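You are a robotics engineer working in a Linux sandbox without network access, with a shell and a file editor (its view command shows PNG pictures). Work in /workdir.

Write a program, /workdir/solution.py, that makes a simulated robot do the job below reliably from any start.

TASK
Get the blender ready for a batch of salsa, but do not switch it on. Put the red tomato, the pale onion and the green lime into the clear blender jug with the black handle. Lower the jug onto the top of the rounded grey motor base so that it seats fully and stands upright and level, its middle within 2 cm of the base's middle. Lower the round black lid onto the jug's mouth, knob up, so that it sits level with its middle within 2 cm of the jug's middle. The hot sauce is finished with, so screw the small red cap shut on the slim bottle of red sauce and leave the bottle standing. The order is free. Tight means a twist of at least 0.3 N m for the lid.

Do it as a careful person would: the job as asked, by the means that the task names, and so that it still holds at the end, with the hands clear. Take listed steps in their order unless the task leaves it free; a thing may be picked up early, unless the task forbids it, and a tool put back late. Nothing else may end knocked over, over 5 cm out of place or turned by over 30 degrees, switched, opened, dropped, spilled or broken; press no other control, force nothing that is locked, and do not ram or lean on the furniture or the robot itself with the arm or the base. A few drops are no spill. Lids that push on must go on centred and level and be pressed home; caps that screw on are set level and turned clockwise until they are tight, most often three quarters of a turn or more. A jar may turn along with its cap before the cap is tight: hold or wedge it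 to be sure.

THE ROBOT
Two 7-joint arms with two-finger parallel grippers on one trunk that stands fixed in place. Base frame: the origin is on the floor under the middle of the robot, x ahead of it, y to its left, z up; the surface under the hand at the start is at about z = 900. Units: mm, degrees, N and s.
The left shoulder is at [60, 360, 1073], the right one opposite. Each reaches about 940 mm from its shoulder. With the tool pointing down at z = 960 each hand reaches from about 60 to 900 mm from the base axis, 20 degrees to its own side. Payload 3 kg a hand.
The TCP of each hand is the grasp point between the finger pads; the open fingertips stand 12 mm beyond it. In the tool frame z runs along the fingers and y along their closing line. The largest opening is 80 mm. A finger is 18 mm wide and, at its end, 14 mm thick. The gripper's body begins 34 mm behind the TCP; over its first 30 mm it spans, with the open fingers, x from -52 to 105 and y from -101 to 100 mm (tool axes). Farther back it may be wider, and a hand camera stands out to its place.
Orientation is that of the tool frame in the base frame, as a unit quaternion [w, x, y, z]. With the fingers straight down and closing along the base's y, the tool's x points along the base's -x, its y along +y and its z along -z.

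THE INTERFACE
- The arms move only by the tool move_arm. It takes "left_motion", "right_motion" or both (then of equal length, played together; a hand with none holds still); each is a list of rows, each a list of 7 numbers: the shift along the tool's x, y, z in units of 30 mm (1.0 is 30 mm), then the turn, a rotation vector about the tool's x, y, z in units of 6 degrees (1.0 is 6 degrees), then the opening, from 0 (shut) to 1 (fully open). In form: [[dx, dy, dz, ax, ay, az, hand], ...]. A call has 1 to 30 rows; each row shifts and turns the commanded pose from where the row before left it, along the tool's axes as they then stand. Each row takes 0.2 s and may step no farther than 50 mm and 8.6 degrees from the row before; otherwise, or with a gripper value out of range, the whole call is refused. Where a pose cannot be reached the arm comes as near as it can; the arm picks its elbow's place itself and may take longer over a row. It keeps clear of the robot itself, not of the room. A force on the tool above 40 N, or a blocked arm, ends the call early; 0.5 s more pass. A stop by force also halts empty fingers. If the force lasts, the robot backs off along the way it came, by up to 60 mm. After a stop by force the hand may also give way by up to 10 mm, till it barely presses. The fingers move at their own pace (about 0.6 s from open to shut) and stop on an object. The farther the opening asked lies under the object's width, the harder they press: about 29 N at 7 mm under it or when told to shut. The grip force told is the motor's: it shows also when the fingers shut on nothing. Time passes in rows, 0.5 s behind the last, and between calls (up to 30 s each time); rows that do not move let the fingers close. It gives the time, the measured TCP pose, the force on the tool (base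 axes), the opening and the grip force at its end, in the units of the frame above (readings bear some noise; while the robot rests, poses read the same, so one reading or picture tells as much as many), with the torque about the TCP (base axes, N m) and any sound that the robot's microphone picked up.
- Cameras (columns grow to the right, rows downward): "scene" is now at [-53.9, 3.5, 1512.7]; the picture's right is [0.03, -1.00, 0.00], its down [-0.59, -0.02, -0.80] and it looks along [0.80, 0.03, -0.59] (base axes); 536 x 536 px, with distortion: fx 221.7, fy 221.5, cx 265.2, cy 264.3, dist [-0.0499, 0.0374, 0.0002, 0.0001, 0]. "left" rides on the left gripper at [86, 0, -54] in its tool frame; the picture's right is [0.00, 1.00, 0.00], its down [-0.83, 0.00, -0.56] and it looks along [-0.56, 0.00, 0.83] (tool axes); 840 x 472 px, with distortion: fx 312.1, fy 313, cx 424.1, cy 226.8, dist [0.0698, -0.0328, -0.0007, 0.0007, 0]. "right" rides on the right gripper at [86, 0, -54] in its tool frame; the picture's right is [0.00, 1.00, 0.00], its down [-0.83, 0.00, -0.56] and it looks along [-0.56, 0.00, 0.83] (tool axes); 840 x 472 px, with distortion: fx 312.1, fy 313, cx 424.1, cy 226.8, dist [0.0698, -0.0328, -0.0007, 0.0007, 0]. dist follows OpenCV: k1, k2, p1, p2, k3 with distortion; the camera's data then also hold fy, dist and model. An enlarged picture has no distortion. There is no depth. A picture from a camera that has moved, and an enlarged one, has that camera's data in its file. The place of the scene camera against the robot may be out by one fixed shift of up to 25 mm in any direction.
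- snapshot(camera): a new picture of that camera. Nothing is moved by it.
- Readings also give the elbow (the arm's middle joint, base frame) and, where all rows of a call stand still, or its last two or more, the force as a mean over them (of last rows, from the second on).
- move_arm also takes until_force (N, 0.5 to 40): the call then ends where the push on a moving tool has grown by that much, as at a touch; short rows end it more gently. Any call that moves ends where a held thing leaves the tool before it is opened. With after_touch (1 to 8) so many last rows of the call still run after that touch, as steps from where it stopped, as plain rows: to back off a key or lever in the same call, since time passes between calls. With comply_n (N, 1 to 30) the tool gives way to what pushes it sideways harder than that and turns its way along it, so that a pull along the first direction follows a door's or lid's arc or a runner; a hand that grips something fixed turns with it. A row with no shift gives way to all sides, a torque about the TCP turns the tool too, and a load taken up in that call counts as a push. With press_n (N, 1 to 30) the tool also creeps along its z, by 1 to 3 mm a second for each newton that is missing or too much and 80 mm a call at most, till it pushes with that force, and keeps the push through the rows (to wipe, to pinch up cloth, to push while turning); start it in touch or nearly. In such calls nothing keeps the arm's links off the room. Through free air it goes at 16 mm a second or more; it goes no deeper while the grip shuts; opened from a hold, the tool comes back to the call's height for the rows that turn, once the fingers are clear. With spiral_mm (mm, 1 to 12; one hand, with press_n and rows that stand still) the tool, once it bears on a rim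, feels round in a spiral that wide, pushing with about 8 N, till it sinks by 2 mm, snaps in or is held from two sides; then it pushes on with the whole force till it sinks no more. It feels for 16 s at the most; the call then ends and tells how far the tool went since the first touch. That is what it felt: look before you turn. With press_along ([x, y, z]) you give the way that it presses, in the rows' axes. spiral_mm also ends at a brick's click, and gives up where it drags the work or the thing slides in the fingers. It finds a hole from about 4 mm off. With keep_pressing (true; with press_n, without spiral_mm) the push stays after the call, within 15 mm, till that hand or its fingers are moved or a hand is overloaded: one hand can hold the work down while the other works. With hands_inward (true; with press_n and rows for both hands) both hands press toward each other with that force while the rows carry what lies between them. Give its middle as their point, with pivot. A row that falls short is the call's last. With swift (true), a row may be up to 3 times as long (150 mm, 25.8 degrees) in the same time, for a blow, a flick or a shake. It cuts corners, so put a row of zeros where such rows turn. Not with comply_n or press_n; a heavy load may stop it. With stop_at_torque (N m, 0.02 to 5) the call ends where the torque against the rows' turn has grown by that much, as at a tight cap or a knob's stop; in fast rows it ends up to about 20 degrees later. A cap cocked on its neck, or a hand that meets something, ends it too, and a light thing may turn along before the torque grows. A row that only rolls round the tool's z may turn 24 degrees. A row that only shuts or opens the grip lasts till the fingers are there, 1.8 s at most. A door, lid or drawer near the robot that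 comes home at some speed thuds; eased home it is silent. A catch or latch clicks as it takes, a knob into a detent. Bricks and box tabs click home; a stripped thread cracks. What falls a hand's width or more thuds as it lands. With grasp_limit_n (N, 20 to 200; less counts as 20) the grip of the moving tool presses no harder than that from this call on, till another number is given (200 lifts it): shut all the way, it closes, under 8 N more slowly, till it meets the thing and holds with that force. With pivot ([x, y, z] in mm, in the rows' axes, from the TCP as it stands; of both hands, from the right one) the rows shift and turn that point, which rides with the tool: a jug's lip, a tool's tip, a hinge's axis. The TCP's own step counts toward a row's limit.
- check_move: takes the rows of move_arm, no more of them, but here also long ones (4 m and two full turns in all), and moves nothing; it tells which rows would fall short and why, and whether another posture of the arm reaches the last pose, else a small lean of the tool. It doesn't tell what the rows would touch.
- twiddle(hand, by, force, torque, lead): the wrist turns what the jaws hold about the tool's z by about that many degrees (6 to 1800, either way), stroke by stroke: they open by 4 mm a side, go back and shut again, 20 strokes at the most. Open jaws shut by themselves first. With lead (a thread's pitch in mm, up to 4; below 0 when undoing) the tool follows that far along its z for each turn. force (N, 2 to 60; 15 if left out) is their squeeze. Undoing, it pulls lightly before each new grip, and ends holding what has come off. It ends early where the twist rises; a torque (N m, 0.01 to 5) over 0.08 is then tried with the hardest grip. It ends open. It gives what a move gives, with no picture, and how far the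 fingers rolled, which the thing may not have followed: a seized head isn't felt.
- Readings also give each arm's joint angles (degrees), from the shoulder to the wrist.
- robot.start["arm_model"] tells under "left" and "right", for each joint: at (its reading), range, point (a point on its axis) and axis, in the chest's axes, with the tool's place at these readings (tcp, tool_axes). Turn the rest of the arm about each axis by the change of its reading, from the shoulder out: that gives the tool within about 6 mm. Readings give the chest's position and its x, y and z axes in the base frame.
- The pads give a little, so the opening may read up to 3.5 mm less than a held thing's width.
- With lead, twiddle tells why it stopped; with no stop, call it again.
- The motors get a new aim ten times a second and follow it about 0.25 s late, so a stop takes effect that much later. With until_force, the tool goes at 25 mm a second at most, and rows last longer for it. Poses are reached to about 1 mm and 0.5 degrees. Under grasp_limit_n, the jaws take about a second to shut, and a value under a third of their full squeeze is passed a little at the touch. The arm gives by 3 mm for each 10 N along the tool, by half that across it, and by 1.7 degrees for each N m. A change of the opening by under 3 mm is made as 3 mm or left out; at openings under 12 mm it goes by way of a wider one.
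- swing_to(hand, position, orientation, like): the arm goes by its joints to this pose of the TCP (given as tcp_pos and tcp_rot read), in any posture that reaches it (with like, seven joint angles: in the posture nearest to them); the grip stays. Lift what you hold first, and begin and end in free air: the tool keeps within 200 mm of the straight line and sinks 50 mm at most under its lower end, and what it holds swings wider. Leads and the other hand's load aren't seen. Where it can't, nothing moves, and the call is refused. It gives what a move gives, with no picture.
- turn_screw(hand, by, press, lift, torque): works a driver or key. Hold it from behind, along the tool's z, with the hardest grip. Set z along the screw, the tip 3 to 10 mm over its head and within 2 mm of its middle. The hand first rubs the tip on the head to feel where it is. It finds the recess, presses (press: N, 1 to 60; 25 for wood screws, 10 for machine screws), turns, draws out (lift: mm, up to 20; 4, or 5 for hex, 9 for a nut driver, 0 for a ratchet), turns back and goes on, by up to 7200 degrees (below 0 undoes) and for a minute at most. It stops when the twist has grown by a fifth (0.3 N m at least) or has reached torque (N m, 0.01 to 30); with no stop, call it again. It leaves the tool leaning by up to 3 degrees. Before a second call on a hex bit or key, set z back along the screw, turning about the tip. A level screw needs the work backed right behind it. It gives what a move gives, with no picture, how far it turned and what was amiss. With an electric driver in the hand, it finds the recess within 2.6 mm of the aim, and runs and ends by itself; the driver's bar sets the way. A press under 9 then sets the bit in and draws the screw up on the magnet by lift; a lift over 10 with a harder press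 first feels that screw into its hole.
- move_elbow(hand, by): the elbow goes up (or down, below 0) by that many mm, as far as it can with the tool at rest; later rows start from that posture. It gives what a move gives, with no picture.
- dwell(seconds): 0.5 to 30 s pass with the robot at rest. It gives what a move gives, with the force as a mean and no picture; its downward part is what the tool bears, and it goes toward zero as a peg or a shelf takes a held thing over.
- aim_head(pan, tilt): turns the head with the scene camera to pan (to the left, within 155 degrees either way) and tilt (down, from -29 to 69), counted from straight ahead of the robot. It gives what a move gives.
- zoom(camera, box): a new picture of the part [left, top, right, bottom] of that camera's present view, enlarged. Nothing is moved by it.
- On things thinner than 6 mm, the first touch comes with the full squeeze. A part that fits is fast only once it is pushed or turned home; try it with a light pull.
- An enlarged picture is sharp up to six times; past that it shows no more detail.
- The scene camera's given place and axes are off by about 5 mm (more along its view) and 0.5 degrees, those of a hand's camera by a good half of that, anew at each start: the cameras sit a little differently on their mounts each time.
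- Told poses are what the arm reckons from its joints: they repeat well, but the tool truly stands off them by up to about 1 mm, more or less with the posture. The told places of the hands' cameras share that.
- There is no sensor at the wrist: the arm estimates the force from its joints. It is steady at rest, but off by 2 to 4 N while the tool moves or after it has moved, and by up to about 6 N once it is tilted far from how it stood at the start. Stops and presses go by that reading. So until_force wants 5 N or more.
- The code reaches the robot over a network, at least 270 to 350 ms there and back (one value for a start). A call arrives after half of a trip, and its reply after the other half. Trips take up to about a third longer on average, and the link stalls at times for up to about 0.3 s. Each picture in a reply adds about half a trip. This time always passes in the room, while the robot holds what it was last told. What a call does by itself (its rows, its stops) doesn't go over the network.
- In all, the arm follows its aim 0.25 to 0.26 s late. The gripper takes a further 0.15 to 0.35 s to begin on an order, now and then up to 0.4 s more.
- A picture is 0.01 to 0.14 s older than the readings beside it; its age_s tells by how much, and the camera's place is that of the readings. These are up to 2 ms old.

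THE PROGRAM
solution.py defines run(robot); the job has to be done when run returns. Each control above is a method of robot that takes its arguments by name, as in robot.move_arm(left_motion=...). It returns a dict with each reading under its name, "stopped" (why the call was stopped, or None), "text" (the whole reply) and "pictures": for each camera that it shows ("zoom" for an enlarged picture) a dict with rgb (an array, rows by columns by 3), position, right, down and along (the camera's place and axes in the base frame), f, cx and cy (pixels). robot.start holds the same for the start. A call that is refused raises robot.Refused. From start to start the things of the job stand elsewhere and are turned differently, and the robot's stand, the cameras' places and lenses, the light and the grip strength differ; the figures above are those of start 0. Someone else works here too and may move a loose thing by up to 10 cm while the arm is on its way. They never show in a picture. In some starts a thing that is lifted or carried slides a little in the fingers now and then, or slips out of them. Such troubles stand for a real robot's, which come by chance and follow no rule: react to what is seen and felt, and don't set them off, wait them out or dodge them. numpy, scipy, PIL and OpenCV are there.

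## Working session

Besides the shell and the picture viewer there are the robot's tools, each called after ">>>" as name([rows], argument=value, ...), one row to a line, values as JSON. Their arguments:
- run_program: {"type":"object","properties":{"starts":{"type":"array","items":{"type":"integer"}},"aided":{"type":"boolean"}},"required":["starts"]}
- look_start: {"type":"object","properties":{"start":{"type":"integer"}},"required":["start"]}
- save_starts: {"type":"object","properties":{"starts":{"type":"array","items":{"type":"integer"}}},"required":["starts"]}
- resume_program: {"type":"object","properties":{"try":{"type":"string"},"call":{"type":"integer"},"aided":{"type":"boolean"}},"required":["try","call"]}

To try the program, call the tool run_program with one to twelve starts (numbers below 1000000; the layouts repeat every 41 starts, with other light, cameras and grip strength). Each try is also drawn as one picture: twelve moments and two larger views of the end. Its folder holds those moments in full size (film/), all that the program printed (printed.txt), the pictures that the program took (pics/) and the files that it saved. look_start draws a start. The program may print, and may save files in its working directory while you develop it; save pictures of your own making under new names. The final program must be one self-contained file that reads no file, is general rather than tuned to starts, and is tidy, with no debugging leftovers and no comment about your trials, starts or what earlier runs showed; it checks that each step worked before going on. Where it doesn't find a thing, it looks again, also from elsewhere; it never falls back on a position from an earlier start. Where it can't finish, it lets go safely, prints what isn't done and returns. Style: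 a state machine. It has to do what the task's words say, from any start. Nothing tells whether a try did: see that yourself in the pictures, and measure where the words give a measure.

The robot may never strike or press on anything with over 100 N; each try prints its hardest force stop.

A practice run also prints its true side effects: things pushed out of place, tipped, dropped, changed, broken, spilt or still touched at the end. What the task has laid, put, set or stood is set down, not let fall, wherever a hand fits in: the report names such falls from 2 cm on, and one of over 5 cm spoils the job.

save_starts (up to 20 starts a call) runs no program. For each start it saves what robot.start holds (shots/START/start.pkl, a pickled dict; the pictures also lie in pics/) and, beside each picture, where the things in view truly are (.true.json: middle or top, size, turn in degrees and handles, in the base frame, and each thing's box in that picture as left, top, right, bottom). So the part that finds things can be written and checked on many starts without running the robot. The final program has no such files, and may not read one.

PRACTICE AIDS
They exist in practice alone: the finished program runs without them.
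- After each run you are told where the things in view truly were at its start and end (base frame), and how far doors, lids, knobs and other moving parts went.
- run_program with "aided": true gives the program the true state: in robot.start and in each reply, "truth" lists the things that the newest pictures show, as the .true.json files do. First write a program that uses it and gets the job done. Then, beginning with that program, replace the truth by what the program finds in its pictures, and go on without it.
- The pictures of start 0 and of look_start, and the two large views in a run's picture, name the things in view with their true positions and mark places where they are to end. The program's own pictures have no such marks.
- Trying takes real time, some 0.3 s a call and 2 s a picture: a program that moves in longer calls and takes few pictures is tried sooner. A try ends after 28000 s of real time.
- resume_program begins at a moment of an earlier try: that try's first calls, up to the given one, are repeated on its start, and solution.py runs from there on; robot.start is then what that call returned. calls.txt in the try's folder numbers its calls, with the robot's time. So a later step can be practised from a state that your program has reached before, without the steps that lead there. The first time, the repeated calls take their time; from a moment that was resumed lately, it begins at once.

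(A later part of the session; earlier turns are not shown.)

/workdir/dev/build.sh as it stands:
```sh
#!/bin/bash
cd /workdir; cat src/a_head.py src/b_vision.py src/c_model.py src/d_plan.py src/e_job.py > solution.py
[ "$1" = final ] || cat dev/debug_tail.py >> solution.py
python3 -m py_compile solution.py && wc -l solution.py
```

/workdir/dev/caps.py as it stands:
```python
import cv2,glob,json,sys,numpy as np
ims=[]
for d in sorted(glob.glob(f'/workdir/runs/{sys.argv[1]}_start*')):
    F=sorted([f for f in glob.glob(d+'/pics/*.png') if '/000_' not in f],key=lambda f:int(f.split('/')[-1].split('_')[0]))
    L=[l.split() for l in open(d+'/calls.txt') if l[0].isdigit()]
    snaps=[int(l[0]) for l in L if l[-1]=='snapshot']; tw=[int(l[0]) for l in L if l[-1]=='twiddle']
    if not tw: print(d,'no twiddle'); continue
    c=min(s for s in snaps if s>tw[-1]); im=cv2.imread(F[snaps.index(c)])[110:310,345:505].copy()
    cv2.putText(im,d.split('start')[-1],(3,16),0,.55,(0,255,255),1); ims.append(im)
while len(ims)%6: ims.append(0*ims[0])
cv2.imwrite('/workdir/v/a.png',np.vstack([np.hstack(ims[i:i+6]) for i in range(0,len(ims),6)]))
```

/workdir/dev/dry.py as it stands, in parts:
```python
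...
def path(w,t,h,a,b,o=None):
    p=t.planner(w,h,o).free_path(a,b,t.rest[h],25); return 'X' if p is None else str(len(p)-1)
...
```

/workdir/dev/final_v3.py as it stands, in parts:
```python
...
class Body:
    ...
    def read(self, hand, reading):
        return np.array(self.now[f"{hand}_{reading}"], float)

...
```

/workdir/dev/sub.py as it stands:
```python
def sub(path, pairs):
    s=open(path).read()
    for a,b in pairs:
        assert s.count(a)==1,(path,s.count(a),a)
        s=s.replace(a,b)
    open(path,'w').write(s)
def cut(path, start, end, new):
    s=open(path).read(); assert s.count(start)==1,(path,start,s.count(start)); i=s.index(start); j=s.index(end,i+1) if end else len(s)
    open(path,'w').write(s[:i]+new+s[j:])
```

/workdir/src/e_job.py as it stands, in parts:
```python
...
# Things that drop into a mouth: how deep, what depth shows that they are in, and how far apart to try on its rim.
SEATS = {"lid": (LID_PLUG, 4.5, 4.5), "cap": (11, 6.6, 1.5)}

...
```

>>> run_program(starts=[3029,3030,3031,3032,3033,3034,3035,3036,3037,3038,3039,3040])

```text
start 3029: the program ran to its end; ended at 524 s after 260 calls; force stops 0; side effects: none; picture: runs/064_start3029/film.png
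truly, at the start (base frame, mm): tomato middle [549.0, -228.0, 925.0], turned 103.0 degrees; blender jug middle [889.0, 50.0, 1003.0], turned -90.0 degrees; onion middle [499.0, 134.0, 939.0], turned -28.0 degrees; lime middle [535.0, -89.0, 923.0], turned -124.0 degrees; blender middle [710.0, -50.0, 975.0], turned -8.0 degrees; blender lid middle [673.0, 220.0, 919.0], turned -93.0 degrees; hot sauce bottle middle [667.0, -220.0, 991.0], turned -117.0 degrees; microwave time dial middle [483.0, 361.0, 1057.0], turned to 0.0 degrees (shut 0.0, open 330.0); blender drive middle [710.0, -50.0, 1046.0], turned to -0.0 degrees (shut 0.0, open 180.0); microwave start button middle [492.0, 339.0, 949.0], slid to -0.0 (shut 0.0, open 2.0); blender speed dial middle [696.0, -142.0, 985.0], turned to 0.0 degrees (shut 0.0, open 120.0); microwave stop button middle [492.0, 383.0, 949.0], slid to -0.0 (shut 0.0, open 2.0)
truly, at the end (base frame, mm): tomato middle [718.0, -18.0, 1162.0], turned 136.0 degrees; blender jug middle [683.0, -59.0, 1153.0], turned -153.0 degrees; onion middle [686.0, -40.0, 1119.0], turned -43.0 degrees; lime middle [740.0, -61.0, 1132.0], turned -127.0 degrees; blender middle [710.0, -50.0, 975.0], turned -8.0 degrees; blender lid middle [706.0, -49.0, 1262.0], turned -99.0 degrees; hot sauce bottle middle [668.0, -220.0, 991.0], turned -127.0 degrees; microwave time dial middle [483.0, 361.0, 1057.0], turned to 0.0 degrees (shut 0.0, open 330.0)
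truly, parts that move: microwave time dial turns from 0 (shut) to 330 (open) degrees: 0 at the start, 0 to 0 on the way, 0 at the end; blender drive turns from 0 (shut) to 180 (open) degrees: -0 at the start, -0 to -0 on the way, 0 at the end; microwave start button slides from 0 (shut) to 2 (open) mm: -0 at the start, -0 to -0 on the way, -0 at the end; blender speed dial turns from 0 (shut) to 120 (open) degrees: 0 at the start, 0 to 0 on the way, 0 at the end; microwave stop button slides from 0 (shut) to 2 (open) mm: -0 at the start, -0 to -0 on the way, -0 at the end; right steel cupboard sliding door slides from 0 (shut) to 440 (open) mm: 0 at the start, 0 to 0 on the way, 0 at the end; microwave turntable turns from 0 (shut) to 90 (open) degrees: 0 at the start, 0 to 0 on the way, 0 at the end; microwave door turns from 0 (shut) to 100 (open) degrees: 0 at the start, 0 to 0 on the way, 0 at the end
The blender is ready and the sauce is shut.

start 3030: the program ran to its end; ended at 431 s after 206 calls; force stops 0; side effects: none; picture: runs/064_start3030/film.png
truly, at the start (base frame, mm): tomato middle [527.0, -260.0, 925.0], turned 103.0 degrees; blender jug middle [835.0, 105.0, 1003.0], turned -90.0 degrees; onion middle [459.0, 20.0, 939.0], turned -127.0 degrees; lime middle [570.0, 52.0, 923.0], turned 71.0 degrees; blender middle [801.0, -115.0, 975.0], turned -12.0 degrees; blender lid middle [554.0, 228.0, 919.0], turned -17.0 degrees; hot sauce bottle middle [544.0, -77.0, 991.0], turned 105.0 degrees; microwave time dial middle [483.0, 361.0, 1057.0], turned to 0.0 degrees (shut 0.0, open 330.0); microwave start button middle [492.0, 339.0, 949.0], slid to -0.0 (shut 0.0, open 2.0); blender drive middle [801.0, -115.0,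 1046.0], turned to -0.0 degrees (shut 0.0, open 180.0); microwave stop button middle [492.0, 383.0, 949.0], slid to -0.0 (shut 0.0, open 2.0)
truly, at the end (base frame, mm): tomato middle [827.0, -122.0, 1163.0], turned 104.0 degrees; blender jug middle [779.0, -128.0, 1153.0], turned -147.0 degrees; onion middle [809.0, -96.0, 1119.0], turned -152.0 degrees; lime middle [784.0, -149.0, 1134.0], turned 137.0 degrees; blender middle [801.0, -115.0, 975.0], turned -12.0 degrees; blender lid middle [802.0, -114.0, 1262.0], turned -50.0 degrees; hot sauce bottle middle [545.0, -77.0, 991.0], turned 106.0 degrees; microwave time dial middle [483.0, 361.0, 1057.0], turned to 0.0 degrees (shut 0.0, open 330.0)
truly, parts that move: microwave time dial turns from 0 (shut) to 330 (open) degrees: 0 at the start, 0 to 0 on the way, 0 at the end; microwave start button slides from 0 (shut) to 2 (open) mm: -0 at the start, -0 to -0 on the way, -0 at the end; blender drive turns from 0 (shut) to 180 (open) degrees: -0 at the start, -0 to -0 on the way, 0 at the end; microwave stop button slides from 0 (shut) to 2 (open) mm: -0 at the start, -0 to -0 on the way, -0 at the end; blender speed dial turns from 0 (shut) to 120 (open) degrees: 0 at the start, 0 to 0 on the way, 0 at the end; right steel cupboard sliding door slides from 0 (shut) to 440 (open) mm: 0 at the start, 0 to 0 on the way, 0 at the end; microwave door turns from 0 (shut) to 100 (open) degrees: 0 at the start, 0 to 0 on the way, 0 at the end; microwave turntable turns from 0 (shut) to 90 (open) degrees: 0 at the start, 0 to 0 on the way, 0 at the end
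carry: the lid is not in the hand
The blender is ready and the sauce is shut.

start 3031: the program ran to its end; ended at 505 s after 246 calls; force stops 0; side effects: none; picture: runs/064_start3031/film.png
truly, at the start (base frame, mm): tomato middle [402.0, -255.0, 925.0], turned 140.0 degrees; blender jug middle [753.0, 148.0, 1003.0], turned -90.0 degrees; onion middle [421.0, 1.0, 939.0], turned -25.0 degrees; lime middle [486.0, -141.0, 923.0], turned 177.0 degrees; blender middle [656.0, -93.0, 975.0], turned -7.0 degrees; blender lid middle [520.0, 178.0, 919.0], turned -160.0 degrees; hot sauce bottle middle [789.0, -208.0, 991.0], turned -177.0 degrees; microwave time dial middle [433.0, 362.0, 1057.0], turned to 0.0 degrees (shut 0.0, open 330.0); blender drive middle [656.0, -93.0, 1046.0], turned to -0.0 degrees (shut 0.0, open 180.0); microwave start button middle [442.0, 340.0, 949.0], slid to -0.0 (shut 0.0, open 2.0)
truly, at the end (base frame, mm): tomato middle [635.0, -111.0, 1162.0], turned 143.0 degrees; blender jug middle [648.0, -117.0, 1153.0], turned -110.0 degrees; onion middle [640.0, -81.0, 1119.0], turned -55.0 degrees; lime middle [686.0, -116.0, 1130.0], turned -139.0 degrees; blender middle [656.0, -93.0, 975.0], turned -7.0 degrees; blender lid middle [655.0, -96.0, 1262.0], turned -142.0 degrees; hot sauce bottle middle [792.0, -217.0, 991.0], turned -158.0 degrees; microwave time dial middle [433.0, 362.0, 1057.0], turned to 0.0 degrees (shut 0.0, open 330.0)
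truly, parts that move: microwave time dial turns from 0 (shut) to 330 (open) degrees: 0 at the start, 0 to 0 on the way, 0 at the end; blender drive turns from 0 (shut) to 180 (open) degrees: -0 at the start, -0 to -0 on the way, 0 at the end; microwave start button slides from 0 (shut) to 2 (open) mm: -0 at the start, -0 to -0 on the way, -0 at the end; blender speed dial turns from 0 (shut) to 120 (open) degrees: 0 at the start, 0 to 0 on the way, 0 at the end; microwave stop button slides from 0 (shut) to 2 (open) mm: -0 at the start, -0 to -0 on the way, -0 at the end; microwave door turns from 0 (shut) to 100 (open) degrees: 0 at the start, 0 to 0 on the way, 0 at the end; right steel cupboard sliding door slides from 0 (shut) to 440 (open) mm: 0 at the start, 0 to 0 on the way, 0 at the end; microwave turntable turns from 0 (shut) to 90 (open) degrees: 0 at the start, 0 to 0 on the way, 0 at the end
The blender is ready and the sauce is shut.

start 3032: the program ran to its end; ended at 419 s after 196 calls; force stops 0; side effects: none; picture: runs/064_start3032/film.png
truly, at the start (base frame, mm): tomato middle [473.0, -316.0, 925.0], turned 36.0 degrees; blender jug middle [685.0, 98.0, 1003.0], turned -90.0 degrees; onion middle [463.0, -17.0, 939.0], turned -74.0 degrees; lime middle [571.0, 4.0, 923.0], turned -11.0 degrees; blender middle [834.0, -145.0, 975.0], turned -11.0 degrees; blender lid middle [502.0, 173.0, 919.0], turned -172.0 degrees; hot sauce bottle middle [588.0, -266.0, 991.0], turned -61.0 degrees; microwave time dial middle [483.0, 311.0, 1057.0], turned to 0.0 degrees (shut 0.0, open 330.0)
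truly, at the end (base frame, mm): tomato middle [858.0, -152.0, 1166.0], turned 106.0 degrees; blender jug middle [826.0, -163.0, 1153.0], turned -107.0 degrees; onion middle [842.0, -118.0, 1119.0], turned -101.0 degrees; lime middle [811.0, -167.0, 1133.0], turned -23.0 degrees; blender middle [834.0, -145.0, 975.0], turned -11.0 degrees; blender lid middle [835.0, -140.0, 1262.0], turned -177.0 degrees; hot sauce bottle middle [585.0, -267.0, 991.0], turned -55.0 degrees; microwave time dial middle [483.0, 311.0, 1057.0], turned to 0.0 degrees (shut 0.0, open 330.0); lid middle [585.0, -267.0, 1078.0], turned 12.0 degrees
truly, parts that move: microwave time dial turns from 0 (shut) to 330 (open) degrees: 0 at the start, 0 to 0 on the way, 0 at the end; blender drive turns from 0 (shut) to 180 (open) degrees: -0 at the start, -0 to -0 on the way, -0 at the end; blender speed dial turns from 0 (shut) to 120 (open) degrees: 0 at the start, 0 to 0 on the way, 0 at the end; microwave start button slides from 0 (shut) to 2 (open) mm: -0 at the start, -0 to -0 on the way, -0 at the end; microwave stop button slides from 0 (shut) to 2 (open) mm: -0 at the start, -0 to -0 on the way, -0 at the end; microwave door turns from 0 (shut) to 100 (open) degrees: 0 at the start, 0 to 0 on the way, 0 at the end; microwave turntable turns from 0 (shut) to 90 (open) degrees: 0 at the start, 0 to 0 on the way, 0 at the end; right steel cupboard sliding door slides from 0 (shut) to 440 (open) mm: 0 at the start, 0 to 0 on the way, 0 at the end
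reach: the jug is not where it was expected
The blender is ready and the sauce is shut.

start 3033: the program ran to its end; ended at 413 s after 203 calls; force stops 0; side effects: none; picture: runs/064_start3033/film.png
truly, at the start (base frame, mm): tomato middle [481.0, -210.0, 925.0], turned 44.0 degrees; blender jug middle [660.0, 241.0, 1003.0], turned -90.0 degrees; onion middle [490.0, 80.0, 939.0], turned -90.0 degrees; lime middle [488.0, -71.0, 923.0], turned 13.0 degrees; blender middle [638.0, -37.0, 975.0], turned -80.0 degrees; blender lid middle [496.0, 204.0, 919.0], turned -180.0 degrees; hot sauce bottle middle [624.0, -222.0, 991.0], turned -33.0 degrees; microwave time dial middle [483.0, 412.0, 1057.0], turned to 0.0 degrees (shut 0.0, open 330.0); microwave start button middle [492.0, 390.0, 949.0], slid to -0.0 (shut 0.0, open 2.0); microwave stop button middle [492.0, 434.0, 949.0], slid to -0.0 (shut 0.0, open 2.0); blender drive middle [638.0, -37.0, 1046.0], turned to -0.0 degrees (shut 0.0, open 180.0)
truly, at the end (base frame, mm): tomato middle [647.0, -40.0, 1169.0], turned 97.0 degrees; blender jug middle [617.0, -49.0, 1153.0], turned -154.0 degrees; onion middle [622.0, -26.0, 1118.0], turned -53.0 degrees; lime middle [673.0, -55.0, 1129.0], turned 77.0 degrees; blender middle [638.0, -37.0, 975.0], turned -80.0 degrees; blender lid middle [639.0, -38.0, 1262.0], turned 167.0 degrees; hot sauce bottle middle [622.0, -222.0, 991.0], turned -32.0 degrees; microwave time dial middle [483.0, 412.0, 1057.0], turned to 0.0 degrees (shut 0.0, open 330.0)
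truly, parts that move: microwave time dial turns from 0 (shut) to 330 (open) degrees: 0 at the start, 0 to 0 on the way, 0 at the end; microwave start button slides from 0 (shut) to 2 (open) mm: -0 at the start, -0 to -0 on the way, -0 at the end; microwave stop button slides from 0 (shut) to 2 (open) mm: -0 at the start, -0 to -0 on the way, -0 at the end; blender drive turns from 0 (shut) to 180 (open) degrees: -0 at the start, -0 to -0 on the way, 0 at the end; blender speed dial turns from 0 (shut) to 120 (open) degrees: 0 at the start, 0 to 0 on the way, 0 at the end; microwave door turns from 0 (shut) to 100 (open) degrees: 0 at the start, 0 to 0 on the way, 0 at the end; microwave turntable turns from 0 (shut) to 90 (open) degrees: 0 at the start, 0 to 0 on the way, 0 at the end; right steel cupboard sliding door slides from 0 (shut) to 440 (open) mm: 0 at the start, 0 to 0 on the way, 0 at the end
The blender is ready and the sauce is shut.

start 3034: the program ran to its end; ended at 517 s after 253 calls; force stops 0; side effects: none; picture: runs/064_start3034/film.png
truly, at the start (base frame, mm): tomato middle [522.0, -209.0, 925.0], turned 128.0 degrees; blender jug middle [663.0, 152.0, 1003.0], turned -90.0 degrees; onion middle [499.0, 9.0, 939.0], turned -109.0 degrees; lime middle [491.0, -109.0, 923.0], turned -28.0 degrees; blender middle [706.0, -102.0, 975.0], turned -101.0 degrees; blender lid middle [495.0, 204.0, 919.0], turned 97.0 degrees; hot sauce bottle middle [815.0, -246.0, 991.0], turned 56.0 degrees; microwave time dial middle [483.0, 362.0, 1057.0], turned to 0.0 degrees (shut 0.0, open 330.0)
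truly, at the end (base frame, mm): tomato middle [701.0, -127.0, 1166.0], turned 91.0 degrees; blender jug middle [690.0, -119.0, 1153.0], turned -128.0 degrees; onion middle [685.0, -98.0, 1119.0], turned -128.0 degrees; lime middle [742.0, -107.0, 1139.0], turned -138.0 degrees; blender middle [706.0, -102.0, 975.0], turned -101.0 degrees; blender lid middle [705.0, -101.0, 1262.0], turned 65.0 degrees; hot sauce bottle middle [814.0, -246.0, 991.0], turned -5.0 degrees; microwave time dial middle [483.0, 362.0, 1057.0], turned to 0.0 degrees (shut 0.0, open 330.0)
truly, parts that move: microwave time dial turns from 0 (shut) to 330 (open) degrees: 0 at the start, 0 to 0 on the way, 0 at the end; blender drive turns from 0 (shut) to 180 (open) degrees: -0 at the start, -0 to -0 on the way, 0 at the end; blender speed dial turns from 0 (shut) to 120 (open) degrees: 0 at the start, 0 to 0 on the way, 0 at the end; microwave start button slides from 0 (shut) to 2 (open) mm: -0 at the start, -0 to -0 on the way, -0 at the end; microwave stop button slides from 0 (shut) to 2 (open) mm: -0 at the start, -0 to -0 on the way, -0 at the end; microwave door turns from 0 (shut) to 100 (open) degrees: 0 at the start, 0 to 0 on the way, 0 at the end; right steel cupboard sliding door slides from 0 (shut) to 440 (open) mm: 0 at the start, 0 to 0 on the way, 0 at the end; microwave turntable turns from 0 (shut) to 90 (open) degrees: 0 at the start, 0 to 0 on the way, 0 at the end
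reach: the jug is not where it was expected
The blender is ready and the sauce is shut.

start 3035: the program ran to its end; ended at 619 s after 331 calls; force stops 0; side effects: none; picture: runs/064_start3035/film.png
truly, at the start (base frame, mm): tomato middle [425.0, -241.0, 925.0], turned -66.0 degrees; blender jug middle [797.0, 130.0, 1003.0], turned -90.0 degrees; onion middle [404.0, -11.0, 939.0], turned -175.0 degrees; lime middle [478.0, -122.0, 923.0], turned 122.0 degrees; blender middle [620.0, -90.0, 975.0], turned -90.0 degrees; blender lid middle [514.0, 198.0, 919.0], turned 134.0 degrees; hot sauce bottle middle [597.0, -217.0, 991.0], turned -92.0 degrees; blender drive middle [620.0, -90.0, 1046.0], turned to -0.0 degrees (shut 0.0, open 180.0); microwave time dial middle [433.0, 362.0, 1057.0], turned to 0.0 degrees (shut 0.0, open 330.0); blender speed dial middle [527.0, -90.0, 985.0], turned to 0.0 degrees (shut 0.0, open 120.0); microwave start button middle [442.0, 340.0, 949.0], slid to -0.0 (shut 0.0, open 2.0)
truly, at the end (base frame, mm): tomato middle [620.0, -93.0, 1178.0], turned -49.0 degrees; blender jug middle [594.0, -97.0, 1153.0], turned -167.0 degrees; onion middle [604.0, -79.0, 1120.0], turned 155.0 degrees; lime middle [648.0, -116.0, 1132.0], turned 105.0 degrees; blender middle [620.0, -90.0, 975.0], turned -90.0 degrees; blender lid middle [619.0, -93.0, 1262.0], turned 100.0 degrees; hot sauce bottle middle [599.0, -215.0, 991.0], turned -104.0 degrees; microwave time dial middle [433.0, 362.0, 1057.0], turned to 0.0 degrees (shut 0.0, open 330.0); lid middle [599.0, -215.0, 1078.0], turned -10.0 degrees
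truly, parts that move: blender drive turns from 0 (shut) to 180 (open) degrees: -0 at the start, -0 to -0 on the way, 0 at the end; microwave time dial turns from 0 (shut) to 330 (open) degrees: 0 at the start, 0 to 0 on the way, 0 at the end; blender speed dial turns from 0 (shut) to 120 (open) degrees: 0 at the start, 0 to 0 on the way, 0 at the end; microwave start button slides from 0 (shut) to 2 (open) mm: -0 at the start, -0 to -0 on the way, -0 at the end; right wall cupboard door turns from 0 (shut) to 108 (open) degrees: 0 at the start, 0 to 0 on the way, 0 at the end; microwave stop button slides from 0 (shut) to 2 (open) mm: -0 at the start, -0 to -0 on the way, -0 at the end; right steel cupboard sliding door slides from 0 (shut) to 440 (open) mm: 0 at the start, 0 to 0 on the way, 0 at the end; microwave door turns from 0 (shut) to 100 (open) degrees: 0 at the start, 0 to 0 on the way, 0 at the end
seat: the cap did not find its seat
The blender is ready and the sauce is shut.

start 3036: the program ran to its end; ended at 433 s after 222 calls; force stops 0; side effects: none; picture: runs/064_start3036/film.png
truly, at the start (base frame, mm): tomato middle [458.0, -250.0, 925.0], turned 164.0 degrees; blender jug middle [864.0, 96.0, 1003.0], turned -90.0 degrees; onion middle [455.0, 1.0, 939.0], turned -18.0 degrees; lime middle [464.0, -118.0, 923.0], turned -161.0 degrees; blender middle [643.0, -15.0, 975.0], turned -172.0 degrees; blender lid middle [690.0, 227.0, 919.0], turned 74.0 degrees; hot sauce bottle middle [656.0, -225.0, 991.0], turned 105.0 degrees; microwave time dial middle [483.0, 362.0, 1057.0], turned to 0.0 degrees (shut 0.0, open 330.0); blender drive middle [643.0, -15.0, 1046.0], turned to -2.2 degrees (shut 0.0, open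 180.0)
truly, at the end (base frame, mm): tomato middle [644.0, -47.0, 1162.0], turned 135.0 degrees; blender jug middle [625.0, -36.0, 1153.0], turned -137.0 degrees; onion middle [622.0, -13.0, 1119.0], turned 4.0 degrees; lime middle [680.0, -20.0, 1137.0], turned -102.0 degrees; blender middle [643.0, -15.0, 975.0], turned -172.0 degrees; blender lid middle [643.0, -19.0, 1262.0], turned 45.0 degrees; hot sauce bottle middle [658.0, -227.0, 991.0], turned 102.0 degrees; microwave time dial middle [483.0, 362.0, 1057.0], turned to 0.0 degrees (shut 0.0, open 330.0)
truly, parts that move: microwave time dial turns from 0 (shut) to 330 (open) degrees: 0 at the start, 0 to 0 on the way, 0 at the end; blender drive turns from 0 (shut) to 180 (open) degrees: -2.2 at the start, -2.2 to -2.2 on the way, -2.2 at the end; microwave start button slides from 0 (shut) to 2 (open) mm: -0 at the start, -0 to -0 on the way, -0 at the end; blender speed dial turns from 0 (shut) to 120 (open) degrees: 0 at the start, 0 to 0 on the way, 0 at the end; microwave stop button slides from 0 (shut) to 2 (open) mm: -0 at the start, -0 to -0 on the way, -0 at the end; right steel cupboard sliding door slides from 0 (shut) to 440 (open) mm: 0 at the start, 0 to 0 on the way, 0 at the end; microwave turntable turns from 0 (shut) to 90 (open) degrees: 0 at the start, 0 to 0 on the way, 0 at the end
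The blender is ready and the sauce is shut.

start 3037: the program ran to its end; ended at 422 s after 210 calls; force stops 0; side effects: none; picture: runs/064_start3037/film.png
truly, at the start (base frame, mm): tomato middle [522.0, -309.0, 925.0], turned 118.0 degrees; blender jug middle [755.0, 132.0, 1003.0], turned -90.0 degrees; onion middle [466.0, -51.0, 939.0], turned -173.0 degrees; lime middle [558.0, -6.0, 923.0], turned -8.0 degrees; blender middle [715.0, -138.0, 975.0], turned -78.0 degrees; blender lid middle [539.0, 177.0, 919.0], turned 118.0 degrees; hot sauce bottle middle [510.0, -179.0, 991.0], turned 79.0 degrees; microwave time dial middle [483.0, 311.0, 1057.0], turned to 0.0 degrees (shut 0.0, open 330.0); microwave start button middle [492.0, 289.0, 949.0], slid to -0.0 (shut 0.0, open 2.0); blender drive middle [715.0, -138.0, 1046.0], turned to -0.0 degrees (shut 0.0, open 180.0); microwave stop button middle [492.0, 333.0, 949.0], slid to -0.0 (shut 0.0, open 2.0); blender speed dial middle [624.0, -158.0, 985.0], turned to 0.0 degrees (shut 0.0, open 120.0)
truly, at the end (base frame, mm): tomato middle [723.0, -168.0, 1164.0], turned 170.0 degrees; blender jug middle [711.0, -163.0, 1153.0], turned -102.0 degrees; onion middle [694.0, -145.0, 1118.0], turned 170.0 degrees; lime middle [747.0, -128.0, 1139.0], turned 21.0 degrees; blender middle [715.0, -138.0, 975.0], turned -78.0 degrees; blender lid middle [716.0, -139.0, 1262.0], turned 89.0 degrees; hot sauce bottle middle [510.0, -178.0, 991.0], turned 78.0 degrees; microwave time dial middle [483.0, 311.0, 1057.0], turned to 0.0 degrees (shut 0.0, open 330.0); lid middle [510.0, -178.0, 1078.0], turned 7.0 degrees
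truly, parts that move: microwave time dial turns from 0 (shut) to 330 (open) degrees: 0 at the start, 0 to 0 on the way, 0 at the end; microwave start button slides from 0 (shut) to 2 (open) mm: -0 at the start, -0 to -0 on the way, -0 at the end; blender drive turns from 0 (shut) to 180 (open) degrees: -0 at the start, -0 to -0 on the way, -0 at the end; microwave stop button slides from 0 (shut) to 2 (open) mm: -0 at the start, -0 to -0 on the way, -0 at the end; blender speed dial turns from 0 (shut) to 120 (open) degrees: 0 at the start, 0 to 0 on the way, 0 at the end; microwave turntable turns from 0 (shut) to 90 (open) degrees: 0 at the start, 0 to 0 on the way, 0 at the end; right steel cupboard sliding door slides from 0 (shut) to 440 (open) mm: 0 at the start, 0 to 0 on the way, 0 at the end; microwave door turns from 0 (shut) to 100 (open) degrees: 0 at the start, 0 to 0 on the way, 0 at the end
carry: the lid is not in the hand
The blender is ready and the sauce is shut.

start 3038: the program ran to its end; ended at 503 s after 252 calls; force stops 0; side effects: none; picture: runs/064_start3038/film.png
truly, at the start (base frame, mm): tomato middle [544.0, -231.0, 925.0], turned -29.0 degrees; blender jug middle [633.0, 187.0, 1003.0], turned -90.0 degrees; onion middle [444.0, 58.0, 939.0], turned 157.0 degrees; lime middle [469.0, -58.0, 923.0], turned -149.0 degrees; blender middle [726.0, -57.0, 975.0], turned -82.0 degrees; blender lid middle [454.0, 204.0, 919.0], turned 176.0 degrees; hot sauce bottle middle [565.0, -119.0, 991.0], turned -120.0 degrees; microwave time dial middle [433.0, 361.0, 1057.0], turned to 0.0 degrees (shut 0.0, open 330.0); blender drive middle [726.0, -57.0, 1046.0], turned to -0.0 degrees (shut 0.0, open 180.0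); microwave start button middle [442.0, 339.0, 949.0], slid to -0.0 (shut 0.0, open 2.0); blender speed dial middle [634.0, -69.0, 985.0], turned to 0.0 degrees (shut 0.0, open 120.0)
truly, at the end (base frame, mm): tomato middle [746.0, -77.0, 1163.0], turned -9.0 degrees; blender jug middle [719.0, -82.0, 1153.0], turned -103.0 degrees; onion middle [714.0, -77.0, 1119.0], turned -149.0 degrees; lime middle [751.0, -31.0, 1130.0], turned 157.0 degrees; blender middle [726.0, -57.0, 975.0], turned -82.0 degrees; blender lid middle [726.0, -60.0, 1262.0], turned 154.0 degrees; hot sauce bottle middle [563.0, -121.0, 991.0], turned -106.0 degrees; microwave time dial middle [433.0, 361.0, 1057.0], turned to 0.0 degrees (shut 0.0, open 330.0)
truly, parts that move: microwave time dial turns from 0 (shut) to 330 (open) degrees: 0 at the start, 0 to 0 on the way, 0 at the end; blender drive turns from 0 (shut) to 180 (open) degrees: -0 at the start, -0 to -0 on the way, -0 at the end; microwave start button slides from 0 (shut) to 2 (open) mm: -0 at the start, -0 to -0 on the way, -0 at the end; blender speed dial turns from 0 (shut) to 120 (open) degrees: 0 at the start, 0 to 0 on the way, 0 at the end; microwave stop button slides from 0 (shut) to 2 (open) mm: -0 at the start, -0 to -0 on the way, -0 at the end; microwave door turns from 0 (shut) to 100 (open) degrees: 0 at the start, 0 to 0 on the way, 0 at the end; microwave turntable turns from 0 (shut) to 90 (open) degrees: 0 at the start, 0 to 0 on the way, 0 at the end; right steel cupboard sliding door slides from 0 (shut) to 440 (open) mm: 0 at the start, 0 to 0 on the way, 0 at the end
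The blender is ready and the sauce is shut.

start 3039: the program ran to its end; ended at 420 s after 196 calls; force stops 0; side effects: none; picture: runs/064_start3039/film.png
truly, at the start (base frame, mm): tomato middle [402.0, -164.0, 925.0], turned -137.0 degrees; blender jug middle [865.0, 87.0, 1003.0], turned -90.0 degrees; onion middle [438.0, 109.0, 939.0], turned 127.0 degrees; lime middle [401.0, -26.0, 923.0], turned -130.0 degrees; blender middle [660.0, 100.0, 975.0], turned -9.0 degrees; blender lid middle [462.0, 276.0, 919.0], turned 77.0 degrees; hot sauce bottle middle [530.0, -223.0, 991.0], turned -3.0 degrees; blender drive middle [660.0, 100.0, 1046.0], turned to -0.6 degrees (shut 0.0, open 180.0); microwave time dial middle [433.0, 411.0, 1057.0], turned to 0.0 degrees (shut 0.0, open 330.0); blender speed dial middle [645.0, 9.0, 985.0], turned to 0.0 degrees (shut 0.0, open 120.0)
truly, at the end (base frame, mm): tomato middle [662.0, 129.0, 1165.0], turned -114.0 degrees; blender jug middle [653.0, 78.0, 1153.0], turned -107.0 degrees; onion middle [639.0, 93.0, 1118.0], turned 131.0 degrees; lime middle [696.0, 114.0, 1127.0], turned -133.0 degrees; blender middle [660.0, 100.0, 975.0], turned -9.0 degrees; blender lid middle [660.0, 101.0, 1262.0], turned 74.0 degrees; hot sauce bottle middle [527.0, -224.0, 991.0], turned -4.0 degrees; microwave time dial middle [433.0, 411.0, 1057.0], turned to 0.0 degrees (shut 0.0, open 330.0); lid middle [527.0, -224.0, 1078.0], turned -1.0 degrees
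truly, parts that move: blender drive turns from 0 (shut) to 180 (open) degrees: -0.6 at the start, -0.6 to -0.6 on the way, -0.6 at the end; microwave time dial turns from 0 (shut) to 330 (open) degrees: 0 at the start, 0 to 0 on the way, 0 at the end; blender speed dial turns from 0 (shut) to 120 (open) degrees: 0 at the start, 0 to 0 on the way, 0 at the end; microwave start button slides from 0 (shut) to 2 (open) mm: -0 at the start, -0 to -0 on the way, -0 at the end; microwave stop button slides from 0 (shut) to 2 (open) mm: -0 at the start, -0 to -0 on the way, -0 at the end; right steel cupboard sliding door slides from 0 (shut) to 440 (open) mm: 0 at the start, 0 to 0 on the way, 0 at the end; microwave door turns from 0 (shut) to 100 (open) degrees: 0 at the start, 0 to 0 on the way, 0 at the end; microwave turntable turns from 0 (shut) to 90 (open) degrees: 0 at the start, 0 to 0 on the way, 0 at the end
The blender is ready and the sauce is shut.

start 3040: the program ran to its end; ended at 604 s after 330 calls; force stops 0; side effects: none; picture: runs/064_start3040/film.png
truly, at the start (base frame, mm): tomato middle [449.0, -232.0, 925.0], turned -123.0 degrees; blender jug middle [746.0, 134.0, 1003.0], turned -90.0 degrees; onion middle [522.0, -3.0, 939.0], turned -179.0 degrees; lime middle [566.0, -140.0, 923.0], turned 123.0 degrees; blender middle [754.0, -132.0, 975.0], turned -169.0 degrees; blender lid middle [460.0, 150.0, 919.0], turned 35.0 degrees; hot sauce bottle middle [557.0, -285.0, 991.0], turned 133.0 degrees; microwave time dial middle [433.0, 311.0, 1057.0], turned to 0.0 degrees (shut 0.0, open 330.0); blender drive middle [754.0, -132.0, 1046.0], turned to -0.0 degrees (shut 0.0, open 180.0)
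truly, at the end (base frame, mm): tomato middle [754.0, -165.0, 1161.0], turned 168.0 degrees; blender jug middle [754.0, -160.0, 1153.0], turned -90.0 degrees; onion middle [777.0, -138.0, 1120.0], turned 162.0 degrees; lime middle [718.0, -124.0, 1139.0], turned -18.0 degrees; blender middle [754.0, -132.0, 975.0], turned -169.0 degrees; blender lid middle [756.0, -134.0, 1262.0], turned 18.0 degrees; hot sauce bottle middle [559.0, -286.0, 991.0], turned 128.0 degrees; microwave time dial middle [433.0, 311.0, 1057.0], turned to 0.0 degrees (shut 0.0, open 330.0); lid middle [559.0, -286.0, 1078.0], turned 5.0 degrees; microwave door middle [458.0, 556.0, 1051.0], turned to 0.0 degrees (shut 0.0, open 100.0)
truly, parts that move: microwave time dial turns from 0 (shut) to 330 (open) degrees: 0 at the start, 0 to 0 on the way, 0 at the end; blender drive turns from 0 (shut) to 180 (open) degrees: -0 at the start, -0 to -0 on the way, -0 at the end; microwave door turns from 0 (shut) to 100 (open) degrees: 0 at the start, 0 to 0 on the way, 0 at the end; blender speed dial turns from 0 (shut) to 120 (open) degrees: 0 at the start, 0 to 0 on the way, 0 at the end; microwave start button slides from 0 (shut) to 2 (open) mm: -0 at the start, -0 to -0 on the way, -0 at the end; microwave stop button slides from 0 (shut) to 2 (open) mm: -0 at the start, -0 to -0 on the way, -0 at the end; microwave turntable turns from 0 (shut) to 90 (open) degrees: 0 at the start, 0 to 0 on the way, 0 at the end; right steel cupboard sliding door slides from 0 (shut) to 440 (open) mm: 0 at the start, 0 to 0 on the way, 0 at the end
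seat: the cap did not find its seat
The blender is ready and the sauce is shut.
```

```bash
cd /workdir && python3 dev/caps.py 064 && for s in 3035 3040; do echo == $s; awk '$1+0>0{n[$NF]++; if($NF!=p){if(p)printf "%s×%d(%d-%d) ",p,c,a,l; a=$1;c=0}; c++; p=$NF; l=$1} END{print p,c}' runs/064_start$s/calls.txt | tr ' ' '\n' | awk -F'[×(]' '$2>8' | tr '\n' ' '; echo; done
```

```text
== 3035
move_arm×117(24-140) 
== 3040
move_arm×10(89-98) move_arm×117(149-265) 
```

View /workdir/v/a.png

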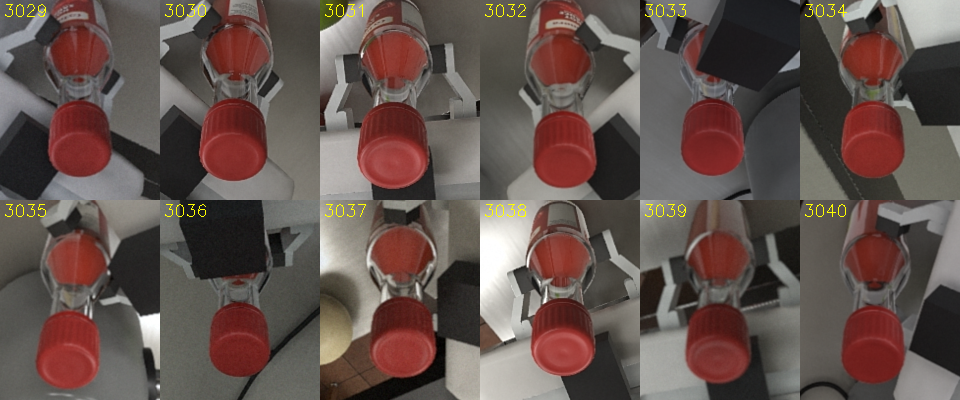

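```bash
cd /workdir && cat > dev/snaps.py <<'EOF'
import cv2,glob,sys,numpy as np
def snap(d,c):
    F=sorted([f for f in glob.glob(d+'/pics/*.png') if '/000_' not in f],key=lambda f:int(f.split('/')[-1].split('_')[0]))
    L=[l.split() for l in open(d+'/calls.txt') if l[0].isdigit()]
    S=[int(l[0]) for l in L if l[-1]=='snapshot']
    return F,S
rows=[]
for spec in sys.argv[1:]:
    d,c,n=spec.split(':'); d='/workdir/runs/'+d; F,S=snap(d,int(c)); n=int(n)
    idx=[i for i,s in enumerate(S) if s<=int(c)][n:] if n<0 else [i for i,s in enumerate(S) if s>=int(c)][:n]
    r=[]
    for i in idx:
        im=cv2.resize(cv2.imread(F[i])[170:400,320:530],None,fx=1.25,fy=1.25); cv2.putText(im,f"{d[-4:]} {S[i]}",(3,16),0,.55,(0,255,255),1); r.append(im)
    rows.append(np.hstack(r))
cv2.imwrite('/workdir/v/a.png',np.vstack(rows))
EOF
python3 dev/snaps.py 064_start3035:24:-5 064_start3040:149:-5; sed -n 10,26p runs/064_start3035/calls.txt | paste - - - - ; sed -n 138,170p runs/064_start3035/calls.txt | paste - - - -
```

```text
10 45.3 s move_arm	11 45.6 s snapshot	12 49.4 s move_arm	13 49.7 s snapshot
14 52.1 s move_arm	15 52.4 s snapshot	16 55.2 s move_arm	17 56.6 s move_arm
18 56.9 s snapshot	19 60.0 s move_arm	20 60.3 s snapshot	21 62.2 s move_arm
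22 62.5 s snapshot	23 63.0 s snapshot	24 64.7 s move_arm	25 66.9 s move_arm
26 68.0 s move_arm			
138 231.2 s move_arm	139 232.9 s move_arm	140 235.1 s move_arm	141 237.7 s swing_to
142 240.2 s swing_to	143 241.9 s move_arm	144 242.2 s snapshot	145 242.7 s snapshot
146 247.0 s swing_to	147 249.3 s swing_to	148 251.5 s move_arm	149 251.9 s snapshot
150 255.5 s move_arm	151 255.8 s snapshot	152 258.2 s move_arm	153 258.5 s snapshot
154 261.1 s move_arm	155 262.6 s move_arm	156 262.9 s snapshot	157 266.0 s move_arm
158 266.3 s snapshot	159 268.2 s move_arm	160 268.5 s snapshot	161 269.1 s snapshot
162 270.7 s move_arm	163 274.6 s move_arm	164 276.2 s move_arm	165 278.5 s move_arm
166 278.8 s snapshot	167 281.3 s swing_to	168 283.6 s swing_to	169 285.2 s move_arm
170 285.6 s snapshot			
```

View /workdir/v/a.png

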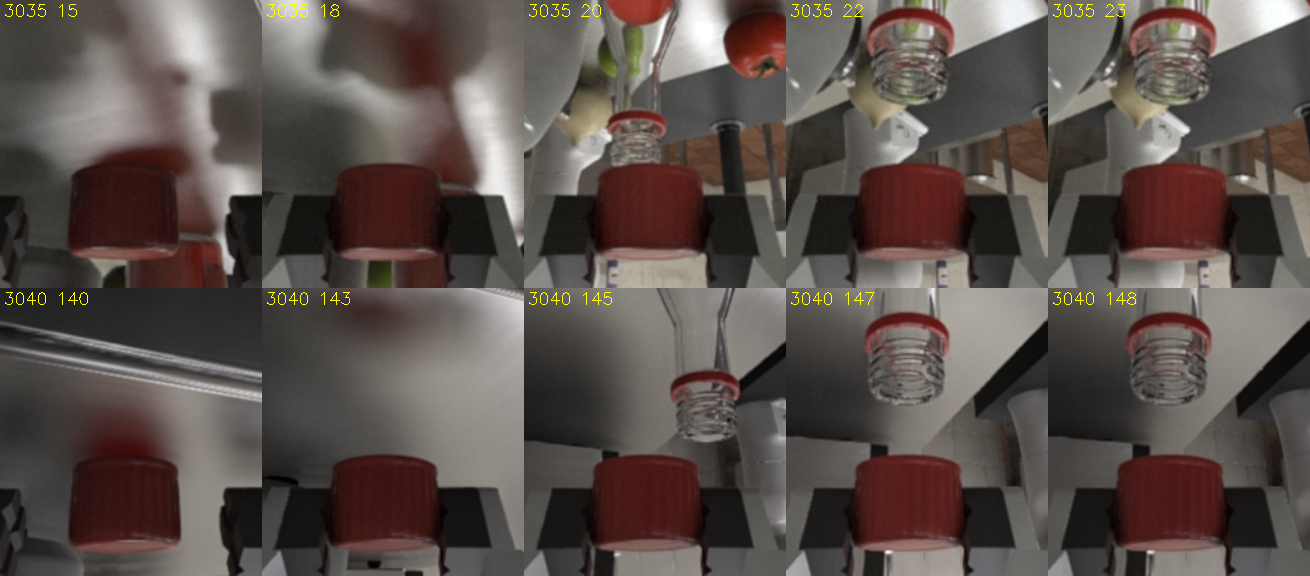

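```bash
cd /workdir && for s in "3035 24 140" "3040 149 265"; do set -- $s; awk -v a=$2 -v b=$3 '$1>=a-1&&$1<=b{if(p)printf "%.1f ",$2-p; p=$2} END{print ""}' runs/064_start$1/calls.txt; done; cat > solution.py <<'EOF'
import numpy as np
from scipy.spatial.transform import Rotation
def run(robot):
    r=robot.start
    h='right' if r['right_opening']<40 else 'left'
    def show(r,tag):
        print(tag,r[h+'_tcp_pos'],'F',r[h+'_ft_force'],'op',r[h+'_opening'],(r.get('stopped') or '')[:150])
    show(r,'start'); print(r[h+'_joint angles'])
    R=Rotation.from_quat(np.roll(r[h+'_tcp_rot'],-1)).as_matrix()
    def go(d,n,**o):
        return robot.move_arm(**{h+'_motion':[[*(np.array(d)/n@R/30),0,0,0,24.5/80]]*n},**o)
    for k in range(3):
        r=go([0,0,-26],18,until_force=6); show(r,'down')
        r=robot.snapshot(camera=h)
        print([(t['name'],t['centre'],t['foot_top_z'],t['tilt']) for t in r['truth'] if t['name'] in('lid','hot sauce bottle')])
        r=go([0,0,robot.start[h+'_tcp_pos'][2]-r[h+'_tcp_pos'][2]],2); show(r,'up')
EOF
```

```text
1.7 2.2 1.1 1.0 2.3 1.1 1.1 2.0 1.1 1.0 2.4 1.0 1.1 2.1 1.0 1.1 2.0 1.0 1.1 2.1 1.0 1.1 2.2 1.0 1.1 2.3 1.0 1.1 2.3 1.1 1.0 2.5 1.0 1.0 2.1 1.0 1.1 2.1 1.0 1.1 2.4 1.0 1.0 2.3 1.0 1.1 2.3 1.0 1.0 2.1 1.1 1.0 2.3 1.0 1.1 2.0 1.1 1.0 2.4 1.0 1.0 2.4 1.0 1.0 2.1 1.0 1.1 2.2 1.0 1.0 2.3 1.0 1.0 2.1 1.1 1.0 2.2 1.0 1.1 2.2 1.1 1.0 2.3 1.1 1.0 2.2 1.0 1.1 2.2 1.0 1.2 2.3 1.0 1.0 2.3 1.1 1.0 2.3 1.0 1.1 2.2 1.1 1.0 2.3 1.0 1.1 2.2 1.0 1.1 2.1 1.1 1.0 1.7 2.8 2.6 1.7 2.2 
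1.7 2.4 1.1 1.0 2.1 1.0 1.1 2.3 1.0 1.1 2.2 1.0 1.1 2.2 1.1 1.0 2.3 1.1 1.1 2.1 1.1 1.1 2.2 1.1 1.0 2.4 1.0 1.0 2.3 1.2 1.1 2.2 1.1 1.1 2.2 1.1 1.0 2.3 1.0 1.1 2.4 1.0 1.0 2.4 1.1 1.0 2.2 1.1 1.0 2.3 1.1 1.1 2.2 1.1 1.1 2.3 1.0 1.1 2.2 1.1 1.0 1.9 1.3 1.0 2.3 1.1 1.1 2.4 1.1 1.0 2.2 1.1 1.0 2.3 1.1 1.1 2.3 1.0 1.1 2.2 1.0 1.2 1.9 1.1 1.0 2.3 1.1 1.0 2.5 1.0 1.0 2.2 1.1 1.0 2.5 1.0 1.0 2.3 1.8 1.8 2.1 1.1 1.0 2.4 1.1 1.1 2.3 1.0 1.1 2.2 1.0 1.2 1.5 3.0 3.0 1.6 2.3 
```

>>> resume_program(try="064_start3035", call=24, aided=true)

```text
start 3035: the program crashed; ended at 68 s after 2 calls; force stops 0; side effects: hot sauce/cap is still touched; picture: runs/065_start3035/film.png
truly, at the start (base frame, mm): tomato middle [425.0, -241.0, 925.0], turned -66.0 degrees; blender jug middle [797.0, 130.0, 1003.0], turned -90.0 degrees; onion middle [404.0, -11.0, 939.0], turned -175.0 degrees; lime middle [478.0, -122.0, 923.0], turned 122.0 degrees; blender middle [620.0, -90.0, 975.0], turned -90.0 degrees; blender lid middle [514.0, 198.0, 919.0], turned 134.0 degrees; hot sauce bottle middle [597.0, -217.0, 991.0], turned -92.0 degrees; blender drive middle [620.0, -90.0, 1046.0], turned to -0.0 degrees (shut 0.0, open 180.0); microwave time dial middle [433.0, 362.0, 1057.0], turned to 0.0 degrees (shut 0.0, open 330.0); blender speed dial middle [527.0, -90.0, 985.0], turned to 0.0 degrees (shut 0.0, open 120.0); microwave start button middle [442.0, 340.0, 949.0], slid to -0.0 (shut 0.0, open 2.0)
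truly, at the end (base frame, mm): tomato middle [425.0, -241.0, 925.0], turned -66.0 degrees; blender jug middle [797.0, 130.0, 1003.0], turned -90.0 degrees; onion middle [404.0, -11.0, 939.0], turned -175.0 degrees; lime middle [478.0, -122.0, 923.0], turned 122.0 degrees; blender middle [620.0, -90.0, 975.0], turned -90.0 degrees; blender lid middle [514.0, 198.0, 919.0], turned 134.0 degrees; hot sauce bottle middle [597.0, -217.0, 991.0], turned -92.0 degrees; lid middle [596.0, -216.0, 1092.0], turned -99.0 degrees; blender drive middle [620.0, -90.0, 1046.0], turned to -0.0 degrees (shut 0.0, open 180.0); blender speed dial middle [527.0, -90.0, 985.0], turned to 0.0 degrees (shut 0.0, open 120.0); microwave time dial middle [433.0, 362.0, 1057.0], turned to 0.0 degrees (shut 0.0, open 330.0); blender cord middle [914.0, -133.0, 927.0]; blender plug middle [1049.0, -170.0, 1080.0], turned -90.0 degrees
truly, parts that move: blender drive turns from 0 (shut) to 180 (open) degrees: -0 at the start, -0 to -0 on the way, -0 at the end; microwave time dial turns from 0 (shut) to 330 (open) degrees: 0 at the start, 0 to 0 on the way, 0 at the end; blender speed dial turns from 0 (shut) to 120 (open) degrees: 0 at the start, 0 to 0 on the way, 0 at the end; microwave start button slides from 0 (shut) to 2 (open) mm: -0 at the start, -0 to -0 on the way, -0 at the end
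start [597.3, -217.4, 1106.7] F [1.4, 0.5, -1.5] op 27.0 
[4.8, 10.3, 3.7, 98.9, 17.7, 88.3, -136.0]
down [597.5, -217.8, 1100.8] F [2.3, 0.7, 0.5] op 27.0 stopped in row 7 (right hand): the force on the tool changed by as much as was asked; the commanded pose now lies on the row's line, as far along as t
[('hot sauce bottle', [597.0, -217.0, 991.0], [900.0, 1083.0], 0), ('lid', [596.0, -216.0, 1092.0], [1083.0, 1101.0], 0)]
Traceback (most recent call last):
  File "solution.py", line 16, in run
    r=go([0,0,robot.start[h+'_tcp_pos'][2]-r[h+'_tcp_pos'][2]],2); show(r,'up')
                                           ~^^^^^^^^^^^^^^
KeyError: 'right_tcp_pos'
```

```bash
cd /workdir && cp dev/final_v3.py solution.py && grep -n "def rings_of_tries" -A10 solution.py && cat > dev/seats.py <<'EOF'
import glob,re,numpy as np
out=[]
for f in sorted(glob.glob('/workdir/runs/*/log.txt')):
    L=open(f).read().split('\n'); cap=False; seat=False; P=[]
    for l in L:
        t=l.split()
        if 'PLAN' in l: cap=' cap -> bottle' in l
        if len(t)==3 and t[2].isupper():
            if seat and P: out.append(f.split('/')[-2].replace('_start','/')+':'+str(len(P)))
            seat=cap and t[2]=='SEAT'; P=[]
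        if seat and 'as much as' in l: P.append(l)
print(' '.join(out))
EOF
python3 dev/seats.py; for d in runs/05[079]_* runs/064_*; do awk '$1+0>0{if($NF!=p){if(p=="move_arm"&&c>6)printf "%d ",c; c=0}; c++; p=$NF} END{printf "| "}' $d/calls.txt; done
```

```text
1153:def rings_of_tries(count):
1154-    """Offsets on a honeycomb of unit pitch, nearest first."""
1155-    offsets = grid(span(3, 1), span(3, 1)) @ [(1, 0, 0), (0.5, 0.866, 0)]
1156-    return offsets[np.lexsort((bearing(offsets), norm(offsets).round(2)))[:count]]
1157-
1158-
1159-class Job:
1160-    """The state machine. Each state is a method that returns the name of the next one."""
1161-
1162-    def __init__(self, robot):
1163-        self.body, self.world, self.tactics = Body(robot), World(), Tactics(robot.start)
017/0:1 019/0:1 019/1:19 019/1:19 019/1:1 019/3:1 020/1:3 020/2:3 020/4:1 020/5:1 025/0:2 025/10:1 025/6:1 025/7:3 025/8:1 025/9:19 025/9:2 038/10:1 038/11:1 038/12:3 038/13:19 038/13:1 038/14:1 038/15:1 038/16:1 038/7:1 039/17:1 039/18:1 039/19:4 039/20:37 039/20:37 039/20:37 039/20:37 039/21:1 039/22:37 039/22:1 039/23:1 039/24:1 039/25:2 039/26:1 039/27:1 039/28:1 046/20:1 047/29:10 047/30:2 047/31:1 047/32:1 047/33:3 047/34:37 047/34:37 047/34:37 047/34:37 047/34:3 047/35:37 047/35:37 047/35:37 047/35:37 047/35:37 047/35:37 047/35:37 047/35:37 047/35:37 047/36:2 047/37:7 047/38:4 047/39:1 047/40:1 048/0:2 048/1:4 048/2:3 048/20:9 048/29:10 048/3:1 048/34:2 048/35:1 048/38:1 048/4:6 048/5:1 048/6:1 049/1008:1 049/1009:4 049/1010:1 049/1011:3 049/1012:37 049/1012:1 049/1013:4 049/1014:2 049/43:16 049/49:1 049/50:2 049/54:4 049/70:10 051/2059:2 058/3015:1
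| 13 | 31 | 16 | 7 13 | | 13 7 | 10 | 17 | 15 10 | 13 | | 10 22 | 24 | 7 | 21 7 | 8 7 7 | 20 10 | 7 31 | 7 | 7 7 | | 12 | 10 | | 17 | 10 | 9 31 | 13 | 13 7 | 12 | 16 | 7 | 7 | 10 | | 9 19 | | | | 16 | 7 | 117 | 31 | | 9 10 | 10 13 | 10 117 7 | 
```

```bash
cd /workdir && python3 - <<'EOF'
import sys; sys.path.insert(0,'dev')
from sub import sub
sub('src/e_job.py',[('"cap": (11, 6.6, 1.5)}','"cap": (11, 6.6, 1.2)}')])
EOF
dev/build.sh final && cp solution.py dev/final_v4.py && diff dev/final_v3.py dev/final_v4.py
```

```text
1664 solution.py
1150c1150
< SEATS = {"lid": (LID_PLUG, 4.5, 4.5), "cap": (11, 6.6, 1.5)}
---
> SEATS = {"lid": (LID_PLUG, 4.5, 4.5), "cap": (11, 6.6, 1.2)}
```

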